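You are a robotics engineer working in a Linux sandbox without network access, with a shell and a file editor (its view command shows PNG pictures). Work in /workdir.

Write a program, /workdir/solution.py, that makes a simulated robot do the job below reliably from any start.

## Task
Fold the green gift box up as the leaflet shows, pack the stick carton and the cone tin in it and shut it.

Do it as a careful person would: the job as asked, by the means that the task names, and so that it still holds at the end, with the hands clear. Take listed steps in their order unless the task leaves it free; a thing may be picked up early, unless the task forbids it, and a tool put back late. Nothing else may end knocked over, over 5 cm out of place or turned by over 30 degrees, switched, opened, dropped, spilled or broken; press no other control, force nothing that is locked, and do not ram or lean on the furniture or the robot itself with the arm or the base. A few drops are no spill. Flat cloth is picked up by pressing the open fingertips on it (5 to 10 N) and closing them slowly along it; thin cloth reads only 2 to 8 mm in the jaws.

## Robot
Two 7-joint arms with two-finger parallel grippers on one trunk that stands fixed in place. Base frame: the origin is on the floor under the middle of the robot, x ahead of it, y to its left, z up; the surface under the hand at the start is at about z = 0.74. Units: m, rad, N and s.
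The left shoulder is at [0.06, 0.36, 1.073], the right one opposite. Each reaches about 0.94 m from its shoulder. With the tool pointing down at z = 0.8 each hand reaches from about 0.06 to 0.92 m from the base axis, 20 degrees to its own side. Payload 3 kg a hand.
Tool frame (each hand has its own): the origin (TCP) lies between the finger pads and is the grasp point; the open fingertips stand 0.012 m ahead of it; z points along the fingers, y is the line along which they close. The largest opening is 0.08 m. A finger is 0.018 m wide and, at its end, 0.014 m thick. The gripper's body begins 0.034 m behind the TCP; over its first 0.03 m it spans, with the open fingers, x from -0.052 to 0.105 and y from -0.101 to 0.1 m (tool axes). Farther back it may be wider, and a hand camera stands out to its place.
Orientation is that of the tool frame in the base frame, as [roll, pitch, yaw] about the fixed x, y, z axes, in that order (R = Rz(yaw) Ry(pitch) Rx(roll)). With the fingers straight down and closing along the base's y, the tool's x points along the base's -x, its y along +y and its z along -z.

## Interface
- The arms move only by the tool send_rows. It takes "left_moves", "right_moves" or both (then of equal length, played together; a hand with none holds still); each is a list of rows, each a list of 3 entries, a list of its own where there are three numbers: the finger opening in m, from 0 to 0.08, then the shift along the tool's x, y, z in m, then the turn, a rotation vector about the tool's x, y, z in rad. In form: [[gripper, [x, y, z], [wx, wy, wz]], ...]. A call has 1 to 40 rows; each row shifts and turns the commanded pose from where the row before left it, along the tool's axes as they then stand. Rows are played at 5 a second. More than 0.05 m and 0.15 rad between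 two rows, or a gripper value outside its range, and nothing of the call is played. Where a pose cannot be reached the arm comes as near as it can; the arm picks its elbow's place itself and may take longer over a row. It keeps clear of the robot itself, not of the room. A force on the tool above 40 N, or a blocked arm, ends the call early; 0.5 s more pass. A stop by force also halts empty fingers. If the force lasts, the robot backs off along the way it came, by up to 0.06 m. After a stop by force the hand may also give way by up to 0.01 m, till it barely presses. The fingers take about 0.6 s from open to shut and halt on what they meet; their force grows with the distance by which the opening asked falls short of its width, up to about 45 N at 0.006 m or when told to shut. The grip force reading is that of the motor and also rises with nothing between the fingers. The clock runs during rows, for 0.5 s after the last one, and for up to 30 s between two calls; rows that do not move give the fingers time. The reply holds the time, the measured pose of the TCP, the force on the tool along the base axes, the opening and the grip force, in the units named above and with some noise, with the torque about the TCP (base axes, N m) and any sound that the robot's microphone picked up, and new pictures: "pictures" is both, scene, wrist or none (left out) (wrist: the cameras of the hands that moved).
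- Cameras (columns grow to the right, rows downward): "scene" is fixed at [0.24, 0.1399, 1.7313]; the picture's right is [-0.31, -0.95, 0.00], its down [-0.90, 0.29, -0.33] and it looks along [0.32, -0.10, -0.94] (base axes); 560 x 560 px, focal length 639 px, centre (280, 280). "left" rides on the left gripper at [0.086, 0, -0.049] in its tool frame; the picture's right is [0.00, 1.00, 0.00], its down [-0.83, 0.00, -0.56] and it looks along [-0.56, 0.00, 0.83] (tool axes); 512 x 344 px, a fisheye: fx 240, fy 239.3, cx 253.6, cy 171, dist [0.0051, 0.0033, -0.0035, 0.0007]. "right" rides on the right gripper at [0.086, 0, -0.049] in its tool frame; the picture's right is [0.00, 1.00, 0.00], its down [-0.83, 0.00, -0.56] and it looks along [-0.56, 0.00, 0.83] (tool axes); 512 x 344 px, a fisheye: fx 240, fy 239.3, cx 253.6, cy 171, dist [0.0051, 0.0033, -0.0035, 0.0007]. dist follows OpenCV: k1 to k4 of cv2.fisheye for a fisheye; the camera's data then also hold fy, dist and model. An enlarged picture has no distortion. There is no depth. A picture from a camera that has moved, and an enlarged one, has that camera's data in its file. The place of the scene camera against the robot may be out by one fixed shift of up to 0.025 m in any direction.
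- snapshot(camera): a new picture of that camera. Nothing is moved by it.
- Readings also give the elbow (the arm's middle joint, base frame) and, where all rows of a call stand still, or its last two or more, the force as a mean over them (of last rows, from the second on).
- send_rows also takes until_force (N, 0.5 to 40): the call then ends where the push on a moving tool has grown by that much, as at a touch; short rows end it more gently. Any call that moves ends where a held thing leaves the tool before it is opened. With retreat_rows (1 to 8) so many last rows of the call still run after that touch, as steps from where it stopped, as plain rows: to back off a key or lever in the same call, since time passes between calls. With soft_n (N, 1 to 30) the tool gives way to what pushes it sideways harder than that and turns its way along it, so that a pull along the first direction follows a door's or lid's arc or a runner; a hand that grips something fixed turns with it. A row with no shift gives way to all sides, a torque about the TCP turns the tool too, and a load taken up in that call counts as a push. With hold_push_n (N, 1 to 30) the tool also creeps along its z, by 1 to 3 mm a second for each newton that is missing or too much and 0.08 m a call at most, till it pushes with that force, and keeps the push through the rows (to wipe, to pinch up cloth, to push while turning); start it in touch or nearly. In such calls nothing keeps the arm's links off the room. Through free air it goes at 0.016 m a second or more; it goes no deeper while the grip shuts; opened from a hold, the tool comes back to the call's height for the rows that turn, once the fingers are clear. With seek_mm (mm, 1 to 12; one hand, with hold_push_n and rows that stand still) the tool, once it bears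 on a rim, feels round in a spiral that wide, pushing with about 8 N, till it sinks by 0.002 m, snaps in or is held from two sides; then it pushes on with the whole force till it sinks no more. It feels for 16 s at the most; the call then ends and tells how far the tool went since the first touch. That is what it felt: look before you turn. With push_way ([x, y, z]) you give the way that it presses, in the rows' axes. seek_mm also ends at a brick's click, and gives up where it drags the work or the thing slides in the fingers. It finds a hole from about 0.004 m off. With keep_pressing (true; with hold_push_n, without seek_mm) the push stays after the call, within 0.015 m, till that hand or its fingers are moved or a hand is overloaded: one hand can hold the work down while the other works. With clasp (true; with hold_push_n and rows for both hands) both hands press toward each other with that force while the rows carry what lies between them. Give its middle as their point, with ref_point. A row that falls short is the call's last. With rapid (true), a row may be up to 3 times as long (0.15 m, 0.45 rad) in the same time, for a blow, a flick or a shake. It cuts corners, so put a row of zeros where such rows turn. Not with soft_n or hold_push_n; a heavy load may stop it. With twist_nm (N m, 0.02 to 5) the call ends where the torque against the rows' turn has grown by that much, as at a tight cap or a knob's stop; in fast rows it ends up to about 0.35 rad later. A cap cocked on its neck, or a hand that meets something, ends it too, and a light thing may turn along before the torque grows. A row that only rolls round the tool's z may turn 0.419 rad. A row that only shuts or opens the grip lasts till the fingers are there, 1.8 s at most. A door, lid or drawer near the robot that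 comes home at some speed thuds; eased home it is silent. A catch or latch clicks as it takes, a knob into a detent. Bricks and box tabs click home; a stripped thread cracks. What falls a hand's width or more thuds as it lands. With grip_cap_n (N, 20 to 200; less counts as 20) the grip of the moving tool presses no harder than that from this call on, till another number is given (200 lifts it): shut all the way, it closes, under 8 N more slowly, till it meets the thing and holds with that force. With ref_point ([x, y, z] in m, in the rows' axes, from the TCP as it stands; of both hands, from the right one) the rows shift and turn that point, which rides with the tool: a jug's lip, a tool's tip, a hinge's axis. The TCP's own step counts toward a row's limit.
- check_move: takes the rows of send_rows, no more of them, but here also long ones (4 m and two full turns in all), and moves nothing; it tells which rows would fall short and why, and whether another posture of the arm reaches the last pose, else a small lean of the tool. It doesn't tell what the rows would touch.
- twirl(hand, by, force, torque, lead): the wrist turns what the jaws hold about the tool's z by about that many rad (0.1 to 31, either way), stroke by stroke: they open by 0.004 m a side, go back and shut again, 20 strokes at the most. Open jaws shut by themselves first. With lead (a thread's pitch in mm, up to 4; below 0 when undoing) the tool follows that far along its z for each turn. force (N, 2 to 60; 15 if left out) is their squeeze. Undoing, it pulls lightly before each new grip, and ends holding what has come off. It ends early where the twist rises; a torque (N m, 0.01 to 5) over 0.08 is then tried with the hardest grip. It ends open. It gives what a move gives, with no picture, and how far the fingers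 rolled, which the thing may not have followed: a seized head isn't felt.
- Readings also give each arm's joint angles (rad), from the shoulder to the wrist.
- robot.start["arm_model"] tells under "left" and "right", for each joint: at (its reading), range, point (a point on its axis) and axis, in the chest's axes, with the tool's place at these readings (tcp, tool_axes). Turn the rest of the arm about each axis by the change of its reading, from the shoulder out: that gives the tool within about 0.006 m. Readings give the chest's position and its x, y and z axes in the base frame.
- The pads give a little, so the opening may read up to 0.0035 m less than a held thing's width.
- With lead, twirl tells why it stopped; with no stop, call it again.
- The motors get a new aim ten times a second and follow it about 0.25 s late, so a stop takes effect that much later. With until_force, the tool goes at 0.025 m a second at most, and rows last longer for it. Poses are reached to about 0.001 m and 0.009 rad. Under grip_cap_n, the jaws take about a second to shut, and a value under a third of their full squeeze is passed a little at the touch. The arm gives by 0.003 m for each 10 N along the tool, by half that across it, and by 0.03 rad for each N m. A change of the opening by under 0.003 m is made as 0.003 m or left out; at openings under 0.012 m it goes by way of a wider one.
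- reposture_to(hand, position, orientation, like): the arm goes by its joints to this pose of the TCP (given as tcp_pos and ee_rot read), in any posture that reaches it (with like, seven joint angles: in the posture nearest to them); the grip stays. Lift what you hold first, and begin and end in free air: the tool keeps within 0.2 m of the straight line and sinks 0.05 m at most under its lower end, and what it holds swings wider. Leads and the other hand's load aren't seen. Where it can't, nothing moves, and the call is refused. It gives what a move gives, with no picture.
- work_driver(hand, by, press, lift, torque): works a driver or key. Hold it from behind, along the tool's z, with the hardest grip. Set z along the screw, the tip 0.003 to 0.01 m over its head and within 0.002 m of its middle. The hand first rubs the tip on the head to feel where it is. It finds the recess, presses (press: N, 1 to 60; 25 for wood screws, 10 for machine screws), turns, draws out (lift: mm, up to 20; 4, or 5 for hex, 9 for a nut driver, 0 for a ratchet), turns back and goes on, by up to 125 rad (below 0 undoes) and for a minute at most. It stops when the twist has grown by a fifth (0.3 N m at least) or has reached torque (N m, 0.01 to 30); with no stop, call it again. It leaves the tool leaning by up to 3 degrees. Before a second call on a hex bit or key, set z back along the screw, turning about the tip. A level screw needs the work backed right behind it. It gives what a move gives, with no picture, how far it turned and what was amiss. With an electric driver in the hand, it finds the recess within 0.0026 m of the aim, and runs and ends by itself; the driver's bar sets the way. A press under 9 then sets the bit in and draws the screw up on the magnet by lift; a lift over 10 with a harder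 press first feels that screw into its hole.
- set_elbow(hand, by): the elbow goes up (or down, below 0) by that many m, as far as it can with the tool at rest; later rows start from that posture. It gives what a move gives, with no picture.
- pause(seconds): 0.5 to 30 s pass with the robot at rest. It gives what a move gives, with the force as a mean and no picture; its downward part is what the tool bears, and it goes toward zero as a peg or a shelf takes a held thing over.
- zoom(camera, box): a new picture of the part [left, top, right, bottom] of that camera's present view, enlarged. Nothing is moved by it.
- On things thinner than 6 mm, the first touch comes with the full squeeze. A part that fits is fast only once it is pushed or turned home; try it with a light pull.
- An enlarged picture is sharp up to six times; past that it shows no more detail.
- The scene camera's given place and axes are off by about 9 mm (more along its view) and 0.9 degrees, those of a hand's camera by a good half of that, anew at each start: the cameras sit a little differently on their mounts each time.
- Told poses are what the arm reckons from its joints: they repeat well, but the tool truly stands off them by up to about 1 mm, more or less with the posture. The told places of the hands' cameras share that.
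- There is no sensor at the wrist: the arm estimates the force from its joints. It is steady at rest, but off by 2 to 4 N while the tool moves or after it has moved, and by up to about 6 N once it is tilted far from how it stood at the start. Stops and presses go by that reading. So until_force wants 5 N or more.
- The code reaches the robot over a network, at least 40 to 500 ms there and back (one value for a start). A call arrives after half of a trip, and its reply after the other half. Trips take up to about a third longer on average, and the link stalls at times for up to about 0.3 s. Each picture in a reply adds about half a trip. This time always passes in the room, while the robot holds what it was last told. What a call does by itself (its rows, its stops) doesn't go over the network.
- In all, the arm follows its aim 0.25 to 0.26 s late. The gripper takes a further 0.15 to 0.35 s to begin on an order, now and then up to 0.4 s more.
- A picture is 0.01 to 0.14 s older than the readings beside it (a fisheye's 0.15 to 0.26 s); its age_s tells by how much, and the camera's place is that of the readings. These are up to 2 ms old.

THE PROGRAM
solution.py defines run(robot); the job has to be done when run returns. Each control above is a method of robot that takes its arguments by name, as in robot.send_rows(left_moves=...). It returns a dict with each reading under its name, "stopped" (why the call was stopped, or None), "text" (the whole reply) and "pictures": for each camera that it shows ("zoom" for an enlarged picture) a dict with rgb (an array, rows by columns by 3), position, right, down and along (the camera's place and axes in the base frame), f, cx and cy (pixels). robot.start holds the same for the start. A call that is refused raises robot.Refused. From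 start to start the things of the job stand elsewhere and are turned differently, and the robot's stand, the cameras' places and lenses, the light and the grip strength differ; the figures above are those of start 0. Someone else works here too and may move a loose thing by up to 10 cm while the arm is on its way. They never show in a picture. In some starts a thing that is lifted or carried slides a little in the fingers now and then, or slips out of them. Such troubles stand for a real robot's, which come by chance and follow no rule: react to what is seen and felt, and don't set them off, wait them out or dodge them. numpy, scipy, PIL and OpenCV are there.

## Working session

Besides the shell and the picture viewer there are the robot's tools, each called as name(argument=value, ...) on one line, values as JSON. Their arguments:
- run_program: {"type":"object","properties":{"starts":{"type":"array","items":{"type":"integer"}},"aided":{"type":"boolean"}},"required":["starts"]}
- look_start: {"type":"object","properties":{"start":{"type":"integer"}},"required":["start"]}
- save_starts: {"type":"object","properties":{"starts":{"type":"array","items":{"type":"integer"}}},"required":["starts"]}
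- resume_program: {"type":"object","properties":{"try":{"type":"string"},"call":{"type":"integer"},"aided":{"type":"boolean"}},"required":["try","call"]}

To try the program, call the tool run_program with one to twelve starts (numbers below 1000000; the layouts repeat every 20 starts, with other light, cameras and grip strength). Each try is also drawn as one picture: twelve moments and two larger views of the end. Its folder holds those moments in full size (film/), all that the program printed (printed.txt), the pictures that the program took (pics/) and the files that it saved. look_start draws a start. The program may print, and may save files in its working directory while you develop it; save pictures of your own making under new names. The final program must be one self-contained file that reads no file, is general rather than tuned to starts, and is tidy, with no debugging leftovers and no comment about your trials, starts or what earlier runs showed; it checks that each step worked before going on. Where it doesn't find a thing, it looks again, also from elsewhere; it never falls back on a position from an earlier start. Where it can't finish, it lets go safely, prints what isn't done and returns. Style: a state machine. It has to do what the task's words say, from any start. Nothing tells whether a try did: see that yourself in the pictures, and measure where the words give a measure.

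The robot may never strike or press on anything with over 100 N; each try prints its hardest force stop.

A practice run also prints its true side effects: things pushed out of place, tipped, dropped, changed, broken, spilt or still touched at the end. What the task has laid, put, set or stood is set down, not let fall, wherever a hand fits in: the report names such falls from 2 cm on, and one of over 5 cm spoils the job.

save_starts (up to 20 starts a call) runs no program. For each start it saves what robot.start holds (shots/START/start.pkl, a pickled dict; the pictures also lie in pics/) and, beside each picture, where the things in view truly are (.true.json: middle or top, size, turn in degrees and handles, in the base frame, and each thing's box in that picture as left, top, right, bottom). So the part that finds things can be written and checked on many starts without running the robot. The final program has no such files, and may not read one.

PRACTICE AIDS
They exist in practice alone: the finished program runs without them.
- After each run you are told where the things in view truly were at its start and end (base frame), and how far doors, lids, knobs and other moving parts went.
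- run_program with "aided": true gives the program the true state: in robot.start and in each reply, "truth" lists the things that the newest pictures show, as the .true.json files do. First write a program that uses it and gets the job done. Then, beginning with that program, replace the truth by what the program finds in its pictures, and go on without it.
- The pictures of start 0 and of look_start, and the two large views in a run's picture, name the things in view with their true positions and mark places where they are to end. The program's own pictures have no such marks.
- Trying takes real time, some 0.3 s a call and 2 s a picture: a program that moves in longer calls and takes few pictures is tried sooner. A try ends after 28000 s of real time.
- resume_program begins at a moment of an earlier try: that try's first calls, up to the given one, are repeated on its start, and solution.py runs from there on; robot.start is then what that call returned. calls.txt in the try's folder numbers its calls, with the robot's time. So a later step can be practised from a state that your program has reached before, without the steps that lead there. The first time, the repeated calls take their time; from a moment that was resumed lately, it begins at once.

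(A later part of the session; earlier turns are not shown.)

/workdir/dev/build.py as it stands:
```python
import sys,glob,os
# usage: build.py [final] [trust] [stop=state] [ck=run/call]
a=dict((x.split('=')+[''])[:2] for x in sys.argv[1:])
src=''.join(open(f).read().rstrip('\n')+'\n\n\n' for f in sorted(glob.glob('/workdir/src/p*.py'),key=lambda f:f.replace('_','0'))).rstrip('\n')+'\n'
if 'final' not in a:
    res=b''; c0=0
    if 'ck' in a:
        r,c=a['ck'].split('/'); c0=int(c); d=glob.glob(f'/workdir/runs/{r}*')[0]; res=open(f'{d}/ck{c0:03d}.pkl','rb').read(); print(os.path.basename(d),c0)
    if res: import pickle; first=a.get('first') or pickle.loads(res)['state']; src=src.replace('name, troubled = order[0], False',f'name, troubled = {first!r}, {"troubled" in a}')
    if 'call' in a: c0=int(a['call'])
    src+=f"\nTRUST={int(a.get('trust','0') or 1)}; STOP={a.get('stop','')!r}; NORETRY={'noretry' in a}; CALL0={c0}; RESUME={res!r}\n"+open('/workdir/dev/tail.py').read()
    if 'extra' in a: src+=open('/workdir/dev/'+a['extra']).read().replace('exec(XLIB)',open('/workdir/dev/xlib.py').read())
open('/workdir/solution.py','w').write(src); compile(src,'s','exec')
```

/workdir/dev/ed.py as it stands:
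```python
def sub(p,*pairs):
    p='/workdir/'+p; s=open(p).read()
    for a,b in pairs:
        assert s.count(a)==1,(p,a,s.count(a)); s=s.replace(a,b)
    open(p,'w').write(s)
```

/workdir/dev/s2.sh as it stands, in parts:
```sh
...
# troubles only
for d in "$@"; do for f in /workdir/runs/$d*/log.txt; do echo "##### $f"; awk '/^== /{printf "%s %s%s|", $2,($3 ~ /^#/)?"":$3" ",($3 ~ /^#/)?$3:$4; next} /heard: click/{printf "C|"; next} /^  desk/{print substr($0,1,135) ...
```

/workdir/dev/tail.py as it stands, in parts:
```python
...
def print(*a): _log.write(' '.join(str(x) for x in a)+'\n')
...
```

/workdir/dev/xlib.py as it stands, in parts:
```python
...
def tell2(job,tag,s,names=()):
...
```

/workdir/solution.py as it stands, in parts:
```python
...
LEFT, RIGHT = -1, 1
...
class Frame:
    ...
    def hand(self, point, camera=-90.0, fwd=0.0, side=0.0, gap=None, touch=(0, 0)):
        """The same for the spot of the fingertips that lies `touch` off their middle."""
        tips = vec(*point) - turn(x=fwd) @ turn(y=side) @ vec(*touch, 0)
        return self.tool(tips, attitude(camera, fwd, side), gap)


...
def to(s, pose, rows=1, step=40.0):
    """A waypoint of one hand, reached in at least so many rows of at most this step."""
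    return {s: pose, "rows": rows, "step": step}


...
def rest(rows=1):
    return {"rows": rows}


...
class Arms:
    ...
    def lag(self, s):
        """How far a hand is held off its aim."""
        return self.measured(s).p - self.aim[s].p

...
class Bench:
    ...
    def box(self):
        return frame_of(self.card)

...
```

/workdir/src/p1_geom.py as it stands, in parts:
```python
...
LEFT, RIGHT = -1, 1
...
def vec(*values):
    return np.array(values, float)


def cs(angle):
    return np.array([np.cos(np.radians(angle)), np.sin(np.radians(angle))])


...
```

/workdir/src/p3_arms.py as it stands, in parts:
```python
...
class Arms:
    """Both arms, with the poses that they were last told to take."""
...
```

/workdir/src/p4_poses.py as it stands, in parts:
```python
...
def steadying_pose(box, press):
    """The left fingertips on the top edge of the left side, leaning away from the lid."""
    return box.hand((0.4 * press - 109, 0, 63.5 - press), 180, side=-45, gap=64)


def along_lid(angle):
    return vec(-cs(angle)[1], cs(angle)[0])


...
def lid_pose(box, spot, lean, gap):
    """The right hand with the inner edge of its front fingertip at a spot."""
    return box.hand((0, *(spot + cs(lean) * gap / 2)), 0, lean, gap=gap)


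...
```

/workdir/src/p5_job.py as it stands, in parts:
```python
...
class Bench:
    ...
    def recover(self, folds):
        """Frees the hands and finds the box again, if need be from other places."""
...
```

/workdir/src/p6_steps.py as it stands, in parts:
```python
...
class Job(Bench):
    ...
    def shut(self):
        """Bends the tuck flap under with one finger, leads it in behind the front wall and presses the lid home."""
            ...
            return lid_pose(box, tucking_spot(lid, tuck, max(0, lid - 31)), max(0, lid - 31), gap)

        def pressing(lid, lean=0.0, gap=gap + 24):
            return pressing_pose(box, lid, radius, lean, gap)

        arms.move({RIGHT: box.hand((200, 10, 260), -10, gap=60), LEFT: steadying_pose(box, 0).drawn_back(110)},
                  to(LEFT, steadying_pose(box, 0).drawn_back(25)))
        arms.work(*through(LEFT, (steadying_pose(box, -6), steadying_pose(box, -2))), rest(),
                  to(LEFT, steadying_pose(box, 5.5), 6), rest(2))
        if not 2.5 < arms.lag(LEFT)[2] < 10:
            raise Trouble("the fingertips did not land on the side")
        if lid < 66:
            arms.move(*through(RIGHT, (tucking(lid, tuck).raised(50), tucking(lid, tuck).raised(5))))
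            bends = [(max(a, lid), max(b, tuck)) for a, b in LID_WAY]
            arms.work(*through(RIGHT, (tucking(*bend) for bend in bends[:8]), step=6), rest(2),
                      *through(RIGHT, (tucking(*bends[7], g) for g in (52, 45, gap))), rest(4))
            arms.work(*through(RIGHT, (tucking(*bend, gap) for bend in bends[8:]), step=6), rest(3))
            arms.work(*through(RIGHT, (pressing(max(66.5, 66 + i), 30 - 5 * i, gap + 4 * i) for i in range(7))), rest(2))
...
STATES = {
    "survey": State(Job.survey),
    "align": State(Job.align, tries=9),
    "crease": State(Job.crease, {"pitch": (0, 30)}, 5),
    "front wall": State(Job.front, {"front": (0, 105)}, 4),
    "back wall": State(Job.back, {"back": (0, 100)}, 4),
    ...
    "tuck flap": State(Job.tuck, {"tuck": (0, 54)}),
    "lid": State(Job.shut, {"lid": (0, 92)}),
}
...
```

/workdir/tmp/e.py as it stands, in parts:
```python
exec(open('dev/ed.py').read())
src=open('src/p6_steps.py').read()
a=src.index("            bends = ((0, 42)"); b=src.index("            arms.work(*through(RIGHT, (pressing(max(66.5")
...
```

```bash
cd /workdir; cut -c1-300 runs/107_start26/log.txt | sed -e 's/(the readings are from after the stop); the commanded pose is now the measured one//'; grep -E " shut:" runs/107_start26/moves.txt | head -11 | cut -c1-250
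```

```text
  look #281 646s ag 0.95 at [494.7  54.3 -89.4] cpu 1.4 err [0.1 0.7] 0.1 lid=nan/51 lw=98/103
== lid #282 648s
  at shut:1786
  #295 true {'rw': 96.4, 'rt': 89.1, 'lw': 98.3, 'lt': 87.0, 'ro': 89.6, 'ri': 90.2, 'lo': 89.6, 'li': 92.3, 'tuck': 51.9, 'lid': 52.6, 'front': 90.8, 'x': 502.6, 'y': 49.0, 'yaw': -85.0} {'stick carton': [525.0, 50.0, 12.0], 'cone tin': [486.0, 6.0, 12.0]}
lid: the lid does not go home
  look #299 679s ag 0.95 at [503.3  49.5 -85.4] cpu 1.4 err [-0.4  0.8] -0.4 lid=53/53 lw=98/103
== lid #300 682s
  at shut:1786
  #314 true {'rw': 96.4, 'rt': 88.8, 'lw': 98.3, 'lt': 86.9, 'ro': 89.6, 'ri': 90.5, 'lo': 89.6, 'li': 92.4, 'tuck': 51.9, 'lid': 53.3, 'front': 90.8, 'x': 513.7, 'y': 44.7, 'yaw': -80.1} {'stick carton': [536.0, 48.0, 12.0], 'cone tin': [501.0, 0.0, 12.0]}
lid: the lid does not go home
  look #318 716s ag 0.95 at [514.4  44.8 -80.3] cpu 1.4 err [-0.   0.7] -0.2 lid=53/53 lw=98/103
== lid #319 718s
  at shut:1786
  #333 true {'rw': 96.4, 'rt': 88.8, 'lw': 98.3, 'lt': 86.9, 'ro': 89.6, 'ri': 90.5, 'lo': 89.6, 'li': 92.4, 'tuck': 51.9, 'lid': 53.5, 'front': 90.8, 'x': 529.0, 'y': 40.7, 'yaw': -72.8} {'stick carton': [551.0, 47.0, 12.0], 'cone tin': [522.0, -5.0, 12.0]}
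lid: the lid does not go home
Not done: lid
END
#283 651s shut:1765 l [493. 189.  90.] e[ 0.1 -1.3  0.6] F[2. 2. 1.] w63.4 j[ 0.2  0.3 -0.   2.5  1.4  0.8 -2.6] r [ 507. -146.  272.] e[-0.  -0.9 -0.4] F[ 0. -2. -1.] w59.6 j[ 0.4 -0.1  0.1  2.3  0.   0.9 -1. ]
#284 654s shut:1767 l [494. 170.  66.] e[0.3 0.9 6.6] F[-4.  5. 17.] w63.4 j[ 0.2  0.4  0.   2.4  1.4  0.8 -2.6] r [ 507. -146.  272.] e[-0.1 -0.9 -0.4] F[ 1. -2. -1.] w59.6 j[ 0.4 -0.1  0.1  2.3  0.   0.9 -1. ]
#285 656s shut:1772 l [494. 170.  66.] e[0.4 1.  6.4] F[-6.  7. 18.] w63.4 j[ 0.2  0.4  0.   2.4  1.4  0.8 -2.6] r [457.  54. 157.] e[-0.5 -0.6 -0.1] F[-2. -2.  0.] w59.6 j[ 0.7  0.3  0.1  2.3 -0.7  0.5 -0.2]
#286 660s shut:1774 l [494. 170.  66.] e[1.5 0.5 5.3] F[-1.  6. 14.] w63.2 j[ 0.2  0.4  0.   2.4  1.5  0.8 -2.6] r [465.  54. 120.] e[-0.2 -0.9  0.4] F[ 0. -3.  3.] w37.2 j[ 0.7  0.4  0.1  2.2 -0.8  0.4 -0.1]
#287 664s shut:1776 l [494. 170.  66.] e[1.7 0.3 5. ] F[ 0.  5. 12.] w63.4 j[ 0.2  0.4  0.   2.4  1.5  0.8 -2.6] r [460.  54.  95.] e[ 1.1 -0.2  8.9] F[-0. -7. 20.] w40.1 j[ 1.   0.4 -0.2  2.2 -1.4  0.4  0.5]
#288 666s shut:1777 l [494. 170.  66.] e[1.6 0.4 4.4] F[-0.  6. 12.] w63.4 j[ 0.2  0.4  0.   2.4  1.5  0.8 -2.6] r [448.  54. 100.] e[-0.  -0.2  0.4] F[-1. -3.  0.] w60.9 j[ 0.4  0.5  0.4  2.1 -0.3  0.6 -0.6]
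#289 671s shut:1780 l [494. 170.  66.] e[1.6 0.4 4.4] F[ 0.  6. 11.] w63.6 j[ 0.2  0.4  0.   2.4  1.5  0.8 -2.6] r [444.  54.  73.] e[ 0.5 -0.2  5.7] F[-5. -5. 15.] w60.3 j[ 0.5  0.5  0.3  2.2 -0.3  0.5 -0.5]
#290 673s shut:1782 l [494. 170.  66.] e[1.6 0.5 4.4] F[ 1.  5. 10.] w63.4 j[ 0.2  0.4  0.   2.4  1.5  0.8 -2.6] r [449.  54. 222.] e[-0.3 -0.5  0.6] F[-0. -1.  0.] w60.9 j[ 0.3  0.2  0.5  2.1 -0.1  0.8 -0.7]
#291 675s shut:1783 l [493. 251. 153.] e[-0.5 -1.  -0.2] F[ 1.  4. -1.] w63.4 j[ 0.1  0.1 -0.1  2.5  1.1  0.9 -2.5] r [449.  54. 222.] e[ 0.6 -0.8 -0.3] F[-0. -1.  0.] w60.9 j[ 0.4  0.2  0.5  2.1 -0.1  0.8 -0.7]
#301 684s shut:1765 l [492. 184.  90.] e[ 0.6 -0.6  0.4] F[2. 3. 1.] w63.4 j[ 0.3  0.3 -0.1  2.5  1.5  0.8 -2.6] r [ 529. -149.  272.] e[ 0.2 -0.7 -0.1] F[-0. -2.  2.] w59.8 j[ 0.1 -0.   0.3  2.3  0.   0.9 -1.1]
#302 687s shut:1767 l [494. 164.  66.] e[0.3 0.7 6.5] F[-3.  6. 17.] w63.0 j[ 0.3  0.3 -0.   2.4  1.5  0.7 -2.6] r [ 529. -149.  272.] e[ 0.  -0.8  0. ] F[-0. -2.  1.] w59.8 j[ 0.1 -0.   0.3  2.3  0.   0.9 -1.1]
```

```bash
cd /workdir && cat dev/z3.py | cut -c1-220; grep -n "def tell2" -A14 dev/xlib.py | cut -c1-240; sed -n 150,170p src/p4_poses.py; grep -n "def hand" -A14 src/p1_geom.py; grep -n "PANELS" -A24 src/p1_geom.py | sed -n 1,60p | cut -c1-200
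```

```text
exec(XLIB)
def experiment(job,arms):
    w=Arms.work; n=[0]
    def work(self,*a,**k):
        n[0]+=1; step=CH if n[0] in (2,3,4,5) else 99
        for i in range(0,len(a),step):
            w(self,*a[i:i+step],**k); t=tell2(job,f'w{n[0]}.{i}',RIGHT)
            if 'lid' in t and 'tuck' in t:
                L=t['lid']+t.get('back',90)-90; h=vec(56.5,1.5)+61.2*cs(t.get('back',90)); print('      tip',h+109.8*along_lid(L)+54.1*along_lid(L+t['tuck']))
    Arms.work=work
    job.card['y']+=DY; job.card['x']+=DX
    job.shut()
CH,DX,DY=99,-5,-2
11:def tell2(job,tag,s,names=()):
12-    spy=job.arms.robot; spy.T={}
13-    for c in ('scene',NAME[-s],NAME[s]): spy.snapshot(camera=c)
14-    t=true_card(spy.T); a=job.arms; B=job.box
15-    o=f'[{tag}] #{spy.n} '+' '.join(f"{NAME[h][0]}: e{a.lag(h)@B.R} F{(vec(*a.reply[NAME[h]+'_force'])@B.R).round()} w{a.width(h):.1f}" for h in NAME)
16-    o+=' | '+' '.join(f'{_short(k)}={v:.1f}' for k,v in t.items() if k in PANELS and abs(v)>1.5 and not k.startswith(NAME[-s]))
17-    b=spy.T.get('green gift box')
18-    if b: o+=f" box {B.local(1000*vec(*b['centre'])-TABLE)} yaw {wrap(b['yaw']-B.yaw):.1f} tilt {b.get('tilt',0):.1f}"
19-    for n in names:
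20-        if n in spy.T: o+=f" {_short(n)}{B.local(1000*vec(*spy.T[n]['centre'])-TABLE)}"
21-    try:
22-        o1,o2,o3=(t[f'{NAME[s]} {k}'] for k in ('outer','top','inner'))
23-        if o2>20: o+=f' tab {vec(108.2,1.5)+61.2*cs(o1)+6.7*cs(o1+o2)+62*cs(o1+o2+o3)}'
24-    except KeyError: pass
25-    print(o); return t
    return box.hand((66, 56.5 - 27 * sn, 172.5 + 27 * c - down), 180, angle, 55, gap)


def steadying_pose(box, press):
    """The left fingertips on the top edge of the left side, leaning away from the lid."""
    return box.hand((0.4 * press - 109, 0, 63.5 - press), 180, side=-45, gap=64)


def along_lid(angle):
    return vec(-cs(angle)[1], cs(angle)[0])


LID_HINGE = vec(56.5, 62.7)
LID_WAY = ((0, 42), (0, 52), (1, 62), (3, 72), (6, 82), (9, 92), (12, 100), (15, 106), (19, 110), (25, 114),
           *((lid, 118) for lid in (31, 35, 40, 45, 50, 54, 58, 61, 64, 66)))


def tucking_spot(lid, tuck, lean):
    """Where the front finger bears on the tuck flap, as Y and z."""
    flap = lid + tuck
    spot = LID_HINGE + 109.8 * along_lid(lid) + 33 * along_lid(flap) + 1.5 * cs(flap)
96:    def hand(self, point, camera=-90.0, fwd=0.0, side=0.0, gap=None, touch=(0, 0)):
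97-        """The same for the spot of the fingertips that lies `touch` off their middle."""
98-        tips = vec(*point) - turn(x=fwd) @ turn(y=side) @ vec(*touch, 0)
99-        return self.tool(tips, attitude(camera, fwd, side), gap)
100-
101-
102-WORLD = Frame()
103-FACING = Frame(yaw=-90)
104-
105-
106-# ---------------------------------------------------------------- the card
107-
108-Panel = namedtuple("Panel", "parent hinge outward corners")
109-CARD = 3.0
110-SLOT = (-240, -120)
151:PANELS = _panels()
152-
153-
154-def _panel_map():
155-    """Which panel lies at each square millimetre of the flat card."""
156-    image = np.full((410, 480), -1, np.int32)
157:    for i, panel in enumerate(PANELS.values()):
158-        cv2.fillPoly(image, [np.round(16 * (panel.corners - SLOT)).astype(np.int32)], i, shift=4)
159-    return image
160-
161-
162-PANEL_MAP = _panel_map()
163-
164-
165-def panel_at(xy):
166-    ij = np.round(np.nan_to_num(xy - SLOT, nan=-1)).clip(0, (479, 409)).astype(int)
167-    return PANEL_MAP[ij[:, 1], ij[:, 0]]
168-
169-
170-def _samples():
171-    """Points on the panels' outlines and on their faces, each with its panel's number."""
172-    edges = []
173:    for i, panel in enumerate(PANELS.values()):
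174-        xy, way = along_outline(panel.corners, 5.0)
175-        out = np.c_[way[:, 1], -way[:, 0]]
176-        neighbour = panel_at(xy + 1.5 * out)
177:        kin = [j for j, (name, other) in enumerate(PANELS.items())
178:               if name == panel.parent or other.parent == list(PANELS)[i]]
179-        edges.append(np.c_[np.full(len(xy), i), xy, out, ~np.isin(neighbour, kin)])
180-    edges = np.vstack(edges)
181-    grid = np.mgrid[-228:229:19, -108:280:19].reshape(2, -1).T.astype(float)
182-    grid = grid[panel_at(grid) >= 0]
183-    return edges[:, 0].astype(int), edges[:, 1:3], edges[:, 3:5], edges[:, 5] > 0, panel_at(grid), grid
184-
185-
186-EDGE_PANEL, EDGE_XY, EDGE_OUT, EDGE_CUT, FACE_PANEL, FACE_XY = _samples()
187-
188-
189-def frame_of(state):
190-    return Frame(state["x"], state["y"], state["yaw"])
191-
192-
193-def arrange(state):
194-    """Rotations and shifts that take each panel of the flat card to its place in the world.
195-
196-    A state holds the box's x, y and yaw, the angle of each panel that is folded, and the
197-    pitch by which the base has tipped up about its back hinge.
198-    """
199-    placed = {None: (turn(z=state["yaw"]), vec(state["x"], state["y"], 0))}
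200-    pitch = state.get("pitch", 0.0)
201-    angles = {**state, "base": pitch, "back": state.get("back", 0.0) + pitch}
202:    for name, panel in PANELS.items():
203-        R, t = placed[panel.parent]
204-        angle, hinge = angles.get(name, 0.0), vec(*panel.hinge, CARD / 2)
205-        fold = turn(angle * panel.outward[1], -angle * panel.outward[0])
206-        placed[name] = R @ fold, R @ (hinge - fold @ hinge) + t
207:    return tuple(np.array([placed[name][i] for name in PANELS]) for i in (0, 1))
208-
209-
210-def place(arranged, panels, points):
```

```bash
cd /workdir && cat > dev/z4.py <<'E'
exec(XLIB)
def experiment(job,arms):
    job.recover(STATES['lid'].folds)
    w=Arms.work; n=[0]
    def work(self,*a,**k):
        n[0]+=1
        cuts=[0,8,9,10,11,len(a)] if n[0]==3 else [0,len(a)]
        for i,j in zip(cuts,cuts[1:]):
            w(self,*a[i:j],**k)
            if n[0] in(2,3,4,5):
                t=tell2(job,f'w{n[0]}.{j}',RIGHT,('left lid wing','right lid wing','tuck flap')); print('      lw',t.get('left wing'),t.get('left top'),t.get('left outer'))
                if 'lid' in t and 'tuck' in t:
                    L=t['lid']+t.get('back',90)-90; h=vec(56.5,1.5)+61.2*cs(t.get('back',90)); print('      tip',h+109.8*along_lid(L)+54.1*along_lid(L+t['tuck']))
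    Arms.work=work
    job.shut()
E
python3 dev/build.py trust ck=106_start26/277 first=lid extra=dev/z4.py
```

```text
106_start26 277Traceback (most recent call last):
  File "/workdir/dev/build.py", line 12, in <module>
    if 'extra' in a: src+=open('/workdir/dev/'+a['extra']).read().replace('exec(XLIB)',open('/workdir/dev/xlib.py').read())
                          ~~~~^^^^^^^^^^^^^^^^^^^^^^^^^^^^
FileNotFoundError: [Errno 2] No such file or directory: '/workdir/dev/dev/z4.py'
```

resume_program(try="runs/106_start26", call=277, aided=true)

```text
start 26: the program ran to its end; ended at 744 s after 55 calls; force stops 0; side effects: stick carton was let fall 3 cm into its place; picture: runs/108_start26/film.png
truly, at the start (base frame, m): green gift box middle [0.43, 0.113, 0.741], turned -69.0 degrees; stick carton middle [0.503, 0.465, 0.749], turned 117.0 degrees; green gift box inside top [0.434, 0.114, 0.743], turned -69.0 degrees; cone tin middle [0.462, -0.271, 0.749], turned -82.0 degrees; green gift box right inner wall middle [0.506, -0.079, 0.741], turned to 0.0 degrees (shut 90.0, open 0.0); green gift box left back ear middle [0.463, 0.265, 0.741], turned to 0.0 degrees (shut 90.0, open 0.0); leaflet middle [0.83, 0.076, 0.873], turned -91.0 degrees; green gift box left inner wall middle [0.355, 0.305, 0.741], turned to 0.0 degrees (shut 90.0, open 0.0); green gift box right back ear middle [0.558, 0.023, 0.741], turned to 0.0 degrees (shut 90.0, open 0.0); green gift box left wall top middle [0.367, 0.274, 0.741], turned to 0.0 degrees (shut 90.0, open 0.0); green gift box right wall top middle [0.494, -0.048, 0.741], turned to 0.0 degrees (shut 90.0, open 0.0); green gift box left lid wing middle [0.548, 0.287, 0.741], turned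 to 0.0 degrees (shut 90.0, open 0.0); green gift box right lid wing middle [0.635, 0.065, 0.741], turned to 0.0 degrees (shut 90.0, open 0.0); green gift box left outer wall middle [0.38, 0.242, 0.741], turned to -0.0 degrees (shut 90.0, open 0.0); green gift box right outer wall middle [0.481, -0.017, 0.741], turned to -0.0 degrees (shut 90.0, open 0.0); green gift box left front ear middle [0.303, 0.202, 0.741], turned to -0.0 degrees (shut 90.0, open 0.0)
truly, at the end (base frame, m): green gift box middle [0.527, 0.042, 0.741], turned -74.0 degrees; stick carton middle [0.548, 0.047, 0.752], turned 117.0 degrees; cone tin middle [0.52, -0.004, 0.752], turned -110.0 degrees; green gift box right lid wing middle [0.55, -0.05, 0.817], turned to 96.4 degrees (shut 90.0, open 0.0); green gift box right wall top middle [0.556, -0.059, 0.803], turned to 88.5 degrees (shut 90.0, open 0.0); green gift box left lid wing middle [0.499, 0.131, 0.817], turned to 98.3 degrees (shut 90.0, open 0.0); green gift box left wall top middle [0.498, 0.143, 0.803], turned to 86.9 degrees (shut 90.0, open 0.0); green gift box right outer wall middle [0.557, -0.063, 0.772], turned to 89.6 degrees (shut 90.0, open 0.0); green gift box right inner wall middle [0.555, -0.056, 0.773], turned to 90.8 degrees (shut 90.0, open 0.0); green gift box left outer wall middle [0.497, 0.146, 0.772], turned to 89.6 degrees (shut 90.0, open 0.0); green gift box left inner wall middle [0.499, 0.139, 0.773], turned to 92.5 degrees (shut 90.0, open 0.0); green gift box tuck flap middle [0.47, 0.025, 0.858], turned to 51.9 degrees (shut 90.0, open 0.0); green gift box lid middle [0.537, 0.045, 0.834], turned to 53.4 degrees (shut 90.0, open 0.0); green gift box front wall middle [0.473, 0.026, 0.772], turned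 to 90.8 degrees (shut 90.0, open 0.0); leaflet middle [0.83, 0.076, 0.873], turned -91.0 degrees
truly, parts that move: green gift box right inner wall turns from 90 (shut) to 0 (open) degrees: 0 at the start, 0 to 90.8 on the way, 90.8 at the end; green gift box left back ear turns from 90 (shut) to 0 (open) degrees: 0 at the start, 0 to 0 on the way, 0 at the end; green gift box left inner wall turns from 90 (shut) to 0 (open) degrees: 0 at the start, 0 to 92.5 on the way, 92.5 at the end; green gift box right back ear turns from 90 (shut) to 0 (open) degrees: 0 at the start, 0 to 0 on the way, 0 at the end; green gift box left wall top turns from 90 (shut) to 0 (open) degrees: 0 at the start, 0 to 87 on the way, 86.9 at the end; green gift box right wall top turns from 90 (shut) to 0 (open) degrees: 0 at the start, 0 to 89.3 on the way, 88.5 at the end; green gift box left lid wing turns from 90 (shut) to 0 (open) degrees: 0 at the start, 0 to 98.3 on the way, 98.3 at the end; green gift box right lid wing turns from 90 (shut) to 0 (open) degrees: 0 at the start, 0 to 96.5 on the way, 96.4 at the end
```

```bash
cd /workdir; cut -c1-330 runs/108_start26/log.txt; ls runs/108_start26/pics | grep png | tr '\n' ' '
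```

```text
  look #281 646s ag 0.95 at [494.8  54.3 -89.4] cpu 1.3 err [0.1 0.9] 0.1 lid=51/51 lw=98/103
== lid #282 648s
  at shut:1786
  #295 true {'rw': 96.4, 'rt': 89.1, 'lw': 98.3, 'lt': 87.0, 'ro': 89.6, 'ri': 90.2, 'lo': 89.6, 'li': 92.3, 'tuck': 51.9, 'lid': 52.6, 'front': 90.8, 'x': 501.6, 'y': 50.1, 'yaw': -85.5} {'stick carton': [524.0, 51.0, 12.0], 'cone tin': [485.0, 6.0, 12.0]}
lid: the lid does not go home
  look #299 679s ag 0.96 at [502.7  49.7 -85.8] cpu 1.3 err [0.5 1.1] -0.3 lid=53/53 lw=98/103
== lid #300 681s
  at shut:1786
  #314 true {'rw': 96.4, 'rt': 88.6, 'lw': 98.3, 'lt': 86.9, 'ro': 89.6, 'ri': 90.7, 'lo': 89.6, 'li': 92.4, 'tuck': 51.9, 'lid': 53.3, 'front': 90.8, 'x': 513.4, 'y': 45.4, 'yaw': -80.2} {'stick carton': [535.0, 48.0, 12.0], 'cone tin': [501.0, 0.0, 12.0]}
lid: the lid does not go home
  look #318 713s ag 0.94 at [514.1  45.3 -80.6] cpu 1.4 err [0.2 0.7] -0.5 lid=53/54 lw=98/103
== lid #319 716s
  at shut:1786
  #332 true {'rw': 96.4, 'rt': 88.5, 'lw': 98.3, 'lt': 86.9, 'ro': 89.6, 'ri': 90.8, 'lo': 89.6, 'li': 92.5, 'tuck': 51.9, 'lid': 53.4, 'front': 90.8, 'x': 527.3, 'y': 41.9, 'yaw': -74.1} {'stick carton': [548.0, 47.0, 12.0], 'cone tin': [520.0, -4.0, 12.0]}
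lid: the lid does not go home
Not done: lid
END
325_left.png 326_right.png 339_scene.png 340_left.png 341_right.png 344_left.png 345_right.png 358_scene.png 359_left.png 360_right.png 363_left.png 364_right.png 376_scene.png 377_left.png 378_right.png 
```

```bash
cd /workdir && python3 dev/build.py trust ck=106_start26/277 first=lid extra=z4.py && grep -c "cuts=" solution.py
```

```text
106_start26 277
1
```

resume_program(try="runs/106_start26", call=277, aided=true)

```text
start 26: the program ran to its end; ended at 683 s after 43 calls; force stops 0; side effects: stick carton was let fall 3 cm into its place; picture: runs/109_start26/film.png
truly, at the start (base frame, m): green gift box middle [0.43, 0.113, 0.741], turned -69.0 degrees; stick carton middle [0.503, 0.465, 0.749], turned 117.0 degrees; green gift box inside top [0.434, 0.114, 0.743], turned -69.0 degrees; cone tin middle [0.462, -0.271, 0.749], turned -82.0 degrees; green gift box right inner wall middle [0.506, -0.079, 0.741], turned to 0.0 degrees (shut 90.0, open 0.0); green gift box left back ear middle [0.463, 0.265, 0.741], turned to 0.0 degrees (shut 90.0, open 0.0); leaflet middle [0.83, 0.076, 0.873], turned -91.0 degrees; green gift box left inner wall middle [0.355, 0.305, 0.741], turned to 0.0 degrees (shut 90.0, open 0.0); green gift box right back ear middle [0.558, 0.023, 0.741], turned to 0.0 degrees (shut 90.0, open 0.0); green gift box left wall top middle [0.367, 0.274, 0.741], turned to 0.0 degrees (shut 90.0, open 0.0); green gift box right wall top middle [0.494, -0.048, 0.741], turned to 0.0 degrees (shut 90.0, open 0.0); green gift box left lid wing middle [0.548, 0.287, 0.741], turned to 0.0 degrees (shut 90.0, open 0.0); green gift box right lid wing middle [0.635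, 0.065, 0.741], turned to 0.0 degrees (shut 90.0, open 0.0); green gift box left outer wall middle [0.38, 0.242, 0.741], turned to -0.0 degrees (shut 90.0, open 0.0); green gift box right outer wall middle [0.481, -0.017, 0.741], turned to -0.0 degrees (shut 90.0, open 0.0); green gift box left front ear middle [0.303, 0.202, 0.741], turned to -0.0 degrees (shut 90.0, open 0.0)
truly, at the end (base frame, m): green gift box middle [0.504, 0.049, 0.741], turned -85.0 degrees; stick carton middle [0.526, 0.05, 0.752], turned 106.0 degrees; cone tin middle [0.487, 0.006, 0.752], turned -122.0 degrees; green gift box right lid wing middle [0.51, -0.045, 0.817], turned to 96.4 degrees (shut 90.0, open 0.0); green gift box right wall top middle [0.514, -0.055, 0.803], turned to 89.0 degrees (shut 90.0, open 0.0); green gift box left lid wing middle [0.493, 0.142, 0.817], turned to 98.3 degrees (shut 90.0, open 0.0); green gift box left wall top middle [0.494, 0.154, 0.803], turned to 87.0 degrees (shut 90.0, open 0.0); green gift box right outer wall middle [0.514, -0.059, 0.772], turned to 89.6 degrees (shut 90.0, open 0.0); green gift box left outer wall middle [0.494, 0.157, 0.772], turned to 89.6 degrees (shut 90.0, open 0.0); green gift box left inner wall middle [0.494, 0.15, 0.773], turned to 92.4 degrees (shut 90.0, open 0.0); green gift box tuck flap middle [0.445, 0.044, 0.86], turned to 51.9 degrees (shut 90.0, open 0.0); green gift box lid middle [0.515, 0.05, 0.835], turned to 52.8 degrees (shut 90.0, open 0.0); green gift box front wall middle [0.448, 0.044, 0.772], turned to 90.8 degrees (shut 90.0, open 0.0); leaflet middle [0.83, 0.076, 0.873], turned -91.0 degrees
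truly, parts that move: green gift box right inner wall turns from 90 (shut) to 0 (open) degrees: 0 at the start, 0 to 90.4 on the way, 90.4 at the end; green gift box left back ear turns from 90 (shut) to 0 (open) degrees: 0 at the start, 0 to 0 on the way, 0 at the end; green gift box left inner wall turns from 90 (shut) to 0 (open) degrees: 0 at the start, 0 to 92.4 on the way, 92.4 at the end; green gift box right back ear turns from 90 (shut) to 0 (open) degrees: 0 at the start, 0 to 0 on the way, 0 at the end; green gift box left wall top turns from 90 (shut) to 0 (open) degrees: 0 at the start, 0 to 87 on the way, 87 at the end; green gift box right wall top turns from 90 (shut) to 0 (open) degrees: 0 at the start, 0 to 89.3 on the way, 89 at the end; green gift box left lid wing turns from 90 (shut) to 0 (open) degrees: 0 at the start, 0 to 98.3 on the way, 98.3 at the end; green gift box right lid wing turns from 90 (shut) to 0 (open) degrees: 0 at the start, 0 to 96.5 on the way, 96.4 at the end
```

```bash
cd /workdir; cut -c1-330 runs/109_start26/log.txt; ls runs/109_start26/pics | grep png | tr '\n' ' '
```

```text
  look #281 646s ag 0.95 at [494.8  54.2 -89.4] cpu 1.6 err [0.1 0.9] 0.1 lid=51/51 lw=98/103
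[w2.13] #289 l: e[-0.2  1.1  5.6] F[-6. -1. 15.] w63.2 r: e[ 1.1 -0.4  0.5] F[3. 0. 3.] w37.2 | tuck=95.8 lid=55.3 front=90.7 rw=96.4 rt=89.3 ri=90.0 ro=89.5 back=88.8 rfe=89.5 box [1.3 3.2 1. ] yaw 1.4 tilt 0.0 llw[-91.8   0.1  77. ] rlw[96.3  5.3 77. ] tf[  2.8 -41.8 103. ] tab [100.7   0.9]
      lw 98.3 87.0 90.4
      tip [-58.3  80.3]
[w3.8] #293 l: e[-0.4  1.5  5. ] F[-5.  0. 13.] w63.4 r: e[ 0.4 -0.2  1.2] F[ 3. -2.  2.] w37.0 | tuck=99.7 lid=59.2 front=90.7 rw=96.4 back=88.5 rt=89.3 rfe=89.5 ri=90.0 ro=89.5 box [4.3 8.2 2. ] yaw 4.4 tilt 0.0 llw[-89.8   1.1  73. ] rlw[98.4 15.2 73. ] tf[  6.9 -35.9  96. ] tab [100.7   0.9]
      lw 98.3 87.0 90.4
      tip [-55.5  71.4]
[w3.9] #297 l: e[-0.3  1.4  4.9] F[-5.  1. 12.] w63.4 r: e[ 1.  -0.1  0.8] F[ 4. -3.  4.] w37.0 | tuck=98.3 lid=63.1 front=90.7 rw=96.4 back=88.6 rt=89.3 rfe=89.5 ri=90.0 ro=89.5 box [4.3 9.2 1. ] yaw 4.4 tilt 0.0 llw[-88.8   0.1  69. ] rlw[98.4 16.2 69. ] tf[  8.9 -37.9  89. ] tab [100.7   0.9]
      lw 98.3 87.0 90.4
      tip [-57.2  63.9]
[w3.10] #301 l: e[-0.3  1.5  4.9] F[-5.  1. 12.] w63.4 r: e[0.5 0.6 3.7] F[ 6. -2.  8.] w38.2 | tuck=98.4 lid=63.0 front=90.7 rw=96.4 back=88.7 rt=89.3 rfe=89.5 ri=90.0 ro=89.5 llw[-88.8   0.1  69. ] rlw[98.4 16.2 69. ] tf[  8.9 -37.9  89. ] tab [100.7   0.9]
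      lw 98.3 87.0 90.4
      tip [-57.2  63.9]
[w3.11] #305 l: e[-0.3  1.4  4.8] F[-5.  1. 12.] w63.6 r: e[0.3 1.2 7.1] F[ 7. -2. 16.] w39.1 | tuck=99.1 lid=62.5 front=90.8 rw=96.4 back=89.1 rt=89.3 rfe=89.5 ri=90.0 ro=89.5 box [4.3 9.2 1. ] yaw 4.4 tilt 0.0 llw[-88.8   0.1  69. ] rlw[98.4 15.2 69. ] tf[  8.9 -37.9  89. ] tab [100.7   0.9]
      lw 98.3 87.0 90.4
      tip [-57.   63.9]
[w3.13] #309 l: e[-0.4  1.4  4.8] F[-5.  1. 12.] w63.6 r: e[0.5 1.2 9.6] F[ 9. -3. 22.] w39.5 | tuck=100.7 lid=61.4 front=91.3 rw=96.4 back=90.0 rt=89.3 rfe=89.5 ri=90.0 ro=89.6 box [4.3 9.2 1. ] yaw 4.4 tilt 0.0 llw[-88.8  -0.9  70. ] rlw[98.4 14.2 70. ] tf[  8.9 -37.9  89. ] tab [100.7   0.8]
      lw 98.3 87.0 90.4
      tip [-56.5  63.8]
[w4.8] #313 l: e[-0.5  1.5  4.5] F[-5.  1. 11.] w63.4 r: e[0.5 0.  0.2] F[1. 2. 1.] w60.5 | tuck=65.1 lid=72.3 front=89.3 rw=96.4 back=91.2 rt=89.0 ri=90.4 ro=89.5 rfe=89.5 box [4.3 9.2 1. ] yaw 4.4 tilt 0.0 llw[-88.8  -2.9  57. ] rlw[99.4 13.2 57. ] tf[  9.7 -57.9  73. ] tab [100.8   0.9]
      lw 98.3 87.0 90.4
      tip [-85.8  53.3]
[w5.10] #317 l: e[-0.5  1.5  4.5] F[-5.  1. 10.] w63.6 r: e[0.2 1.  5.6] F[ 5. -5. 14.] w59.4 | tuck=45.1 front=91.3 lid=86.6 back=91.3 rw=96.4 rfe=89.5 rt=89.0 ri=90.4 ro=89.6 llw[-88.8   1.1  42. ] rlw[98.4 16.2 42. ] tf[ 10.6 -64.9  48. ] tab [100.8   0.9]
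      lw 98.3 87.0 90.4
      tip [-94.2  29.8]
Traceback (most recent call last):
  File "solution.py", line 1938, in run
    try: experiment(job,job.arms)
         ~~~~~~~~~~^^^^^^^^^^^^^^
  File "solution.py", line 1969, in experiment
    job.shut()
    ~~~~~~~~^^
  File "solution.py", line 1786, in shut
    raise Trouble("the lid does not go home")
<run_path>.Trouble: the lid does not go home

325_left.png 326_right.png 332_scene.png 333_left.png 334_right.png 336_scene.png 337_left.png 338_right.png 340_scene.png 341_left.png 342_right.png 344_scene.png 345_left.png 346_right.png 348_scene.png 349_left.png 350_right.png 352_scene.png 353_left.png 354_right.png 356_scene.png 357_left.png 358_right.png 360_scene.png 361_left.png 362_right.png 
```

```bash
cd /workdir && python3 - <<'E'
exec(open('/workdir/dev/ed.py').read())
sub('src/p4_poses.py',("side=-45, gap=64)","side=-45, gap=72)"),('''    """The right hand with the inner edge of its front fingertip at a spot."""
    return box.hand((0, *(spot''','''    """The right hand with the inner edge of its front fingertip at a spot, near the hand that steadies the box."""
    return box.hand((-30, *(spot'''))
sub('src/p6_steps.py',("to(LEFT, steadying_pose(box, 5.5), 6), rest(2))","to(LEFT, steadying_pose(box, 8.5), 8), rest(2))"),("if not 2.5 < arms.lag(LEFT)[2] < 10:","if not 5 < arms.lag(LEFT)[2] < 13:"),('{"lid": (0, 92)}),','{"lid": (0, 92)}, 5),'))
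E
sed -i 's/cuts=\[0,8,9,10,11,len(a)\]/cuts=[0,8,10,len(a)]/' dev/z4.py; python3 dev/build.py trust ck=106_start26/277 first=lid extra=z4.py && grep -c "cuts=" solution.py
```

```text
106_start26 277
1
```

resume_program(try="runs/106_start26", call=277, aided=true)

```text
start 26: the program ran to its end; ended at 683 s after 37 calls; force stops 0; side effects: stick carton was let fall 3 cm into its place; picture: runs/110_start26/film.png
truly, at the start (base frame, m): green gift box middle [0.43, 0.113, 0.741], turned -69.0 degrees; stick carton middle [0.503, 0.465, 0.749], turned 117.0 degrees; green gift box inside top [0.434, 0.114, 0.743], turned -69.0 degrees; cone tin middle [0.462, -0.271, 0.749], turned -82.0 degrees; green gift box right inner wall middle [0.506, -0.079, 0.741], turned to 0.0 degrees (shut 90.0, open 0.0); green gift box left back ear middle [0.463, 0.265, 0.741], turned to 0.0 degrees (shut 90.0, open 0.0); leaflet middle [0.83, 0.076, 0.873], turned -91.0 degrees; green gift box left inner wall middle [0.355, 0.305, 0.741], turned to 0.0 degrees (shut 90.0, open 0.0); green gift box right back ear middle [0.558, 0.023, 0.741], turned to 0.0 degrees (shut 90.0, open 0.0); green gift box left wall top middle [0.367, 0.274, 0.741], turned to 0.0 degrees (shut 90.0, open 0.0); green gift box right wall top middle [0.494, -0.048, 0.741], turned to 0.0 degrees (shut 90.0, open 0.0); green gift box left lid wing middle [0.548, 0.287, 0.741], turned to 0.0 degrees (shut 90.0, open 0.0); green gift box right lid wing middle [0.635, 0.065, 0.741], turned to 0.0 degrees (shut 90.0, open 0.0); green gift box left outer wall middle [0.38, 0.242, 0.741], turned to -0.0 degrees (shut 90.0, open 0.0); green gift box right outer wall middle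 [0.481, -0.017, 0.741], turned to -0.0 degrees (shut 90.0, open 0.0); green gift box left front ear middle [0.303, 0.202, 0.741], turned to -0.0 degrees (shut 90.0, open 0.0)
truly, at the end (base frame, m): green gift box right wall top middle [0.497, -0.053, 0.803], turned to 89.2 degrees (shut 90.0, open 0.0); green gift box left wall top middle [0.493, 0.158, 0.803], turned to 87.0 degrees (shut 90.0, open 0.0); green gift box right outer wall middle [0.497, -0.056, 0.772], turned to 89.5 degrees (shut 90.0, open 0.0); green gift box left outer wall middle [0.493, 0.161, 0.772], turned to 89.5 degrees (shut 90.0, open 0.0); green gift box right inner wall middle [0.497, -0.049, 0.773], turned to 90.1 degrees (shut 90.0, open 0.0); green gift box left inner wall middle [0.493, 0.154, 0.773], turned to 92.3 degrees (shut 90.0, open 0.0); green gift box lid middle [0.496, 0.052, 0.801], turned to 91.5 degrees (shut 90.0, open 0.0); green gift box front wall middle [0.439, 0.051, 0.772], turned to 89.9 degrees (shut 90.0, open 0.0); leaflet middle [0.83, 0.076, 0.873], turned -91.0 degrees
truly, parts that move: green gift box right inner wall turns from 90 (shut) to 0 (open) degrees: 0 at the start, 0 to 90.1 on the way, 90.1 at the end; green gift box left back ear turns from 90 (shut) to 0 (open) degrees: 0 at the start, 0 to 0 on the way, 0 at the end; green gift box left inner wall turns from 90 (shut) to 0 (open) degrees: 0 at the start, 0 to 92.3 on the way, 92.3 at the end; green gift box right back ear turns from 90 (shut) to 0 (open) degrees: 0 at the start, 0 to 0 on the way, 0 at the end; green gift box left wall top turns from 90 (shut) to 0 (open) degrees: 0 at the start, 0 to 87 on the way, 87 at the end; green gift box right wall top turns from 90 (shut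) to 0 (open) degrees: 0 at the start, 0 to 89.3 on the way, 89.2 at the end; green gift box left lid wing turns from 90 (shut) to 0 (open) degrees: 0 at the start, 0 to 98.3 on the way, 98.3 at the end; green gift box right lid wing turns from 90 (shut) to 0 (open) degrees: 0 at the start, 0 to 96.5 on the way, 96.4 at the end
```

```bash
cd /workdir; cut -c1-230 runs/110_start26/log.txt | grep -v "^      lw"
```

```text
  look #281 646s ag 0.95 at [494.8  54.3 -89.4] cpu 2.0 err [0.1 0.9] 0.1 lid=51/51 lw=98/103
[w2.13] #289 l: e[-1.7  1.1  8.9] F[-9. -3. 23.] w71.2 r: e[ 0.8 -0.2  0.6] F[ 3. -2.  3.] w37.0 | tuck=101.9 lid=54.1 front=90.7 rw=96.5 rt=89.3 ri=90.0 ro=89.5 back=88.8 rfe=89.5 box [0.3 0.2 1. ] yaw 0.4 tilt 0.0 llw[-92.7   0.
      tip [-52.8  80. ]
[w3.8] #293 l: e[-1.7  1.3  8.9] F[-9. -2. 22.] w71.2 r: e[ 0.7 -0.7  0.4] F[ 3. -4.  3.] w37.2 | tuck=113.1 lid=57.7 front=90.7 back=88.5 rw=96.4 rt=89.3 ri=90.0 rfe=89.5 ro=89.5 box [1.3 0.2 1. ] yaw 0.4 tilt 0.0 llw[-92.8  -0.9
      tip [-43.2  70.6]
[w3.10] #297 l: e[-1.6  1.4  8.8] F[-9. -2. 22.] w71.2 r: e[ 0.5 -0.7  1. ] F[ 2. -3.  2.] w37.0 | tuck=112.3 lid=64.0 front=90.7 back=88.5 rw=96.4 rt=89.3 ri=90.0 rfe=89.5 ro=89.5 box [1.3 0.2 1. ] yaw 0.4 tilt 0.0 llw[-92.8  -1.
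      tip [-44.2  59.5]
[w3.13] #301 l: e[-1.6  1.5  8.8] F[-9. -1. 22.] w71.2 r: e[ 0.5 -0.7  0.5] F[ 4. -5.  2.] w37.2 | tuck=112.3 lid=69.0 front=90.7 back=88.5 rw=96.4 rt=89.3 rfe=89.5 ri=90.0 ro=89.5 box [1.3 1.2 1. ] yaw 0.4 tilt 0.0 llw[-92.8  -1.
      tip [-43.5  50.6]
[w4.8] #305 l: e[-1.8  1.6  8.4] F[-9. -2. 22.] w71.4 r: e[ 1.1  1.  -0.2] F[2. 1. 2.] w60.7 | tuck=101.7 lid=72.3 front=89.9 back=89.8 rw=96.4 rt=89.3 ri=90.1 ro=89.5 rfe=89.5 box [1.3 1.2 1. ] yaw 0.4 tilt 0.0 llw[-92.8  -2.9  5
      tip [-53.6  42.7]
[w5.10] #309 l: e[-1.8  1.9  8.3] F[-9. -1. 20.] w71.4 r: e[1.1 0.7 0.7] F[ 2. -1.  5.] w60.7 | front=89.9 tuck=88.0 lid=91.5 back=90.5 rw=96.4 rfe=89.5 rt=89.2 ri=90.1 ro=89.5 llw[-92.7   1.1  38. ] rlw[95.3  2.3 38. ] tf[  1.7 -
      tip [-53.8   4.8]
  look #314 683s ag 0.97 at [496.2  52.1 -89. ] cpu 1.5 lid=92/87
```

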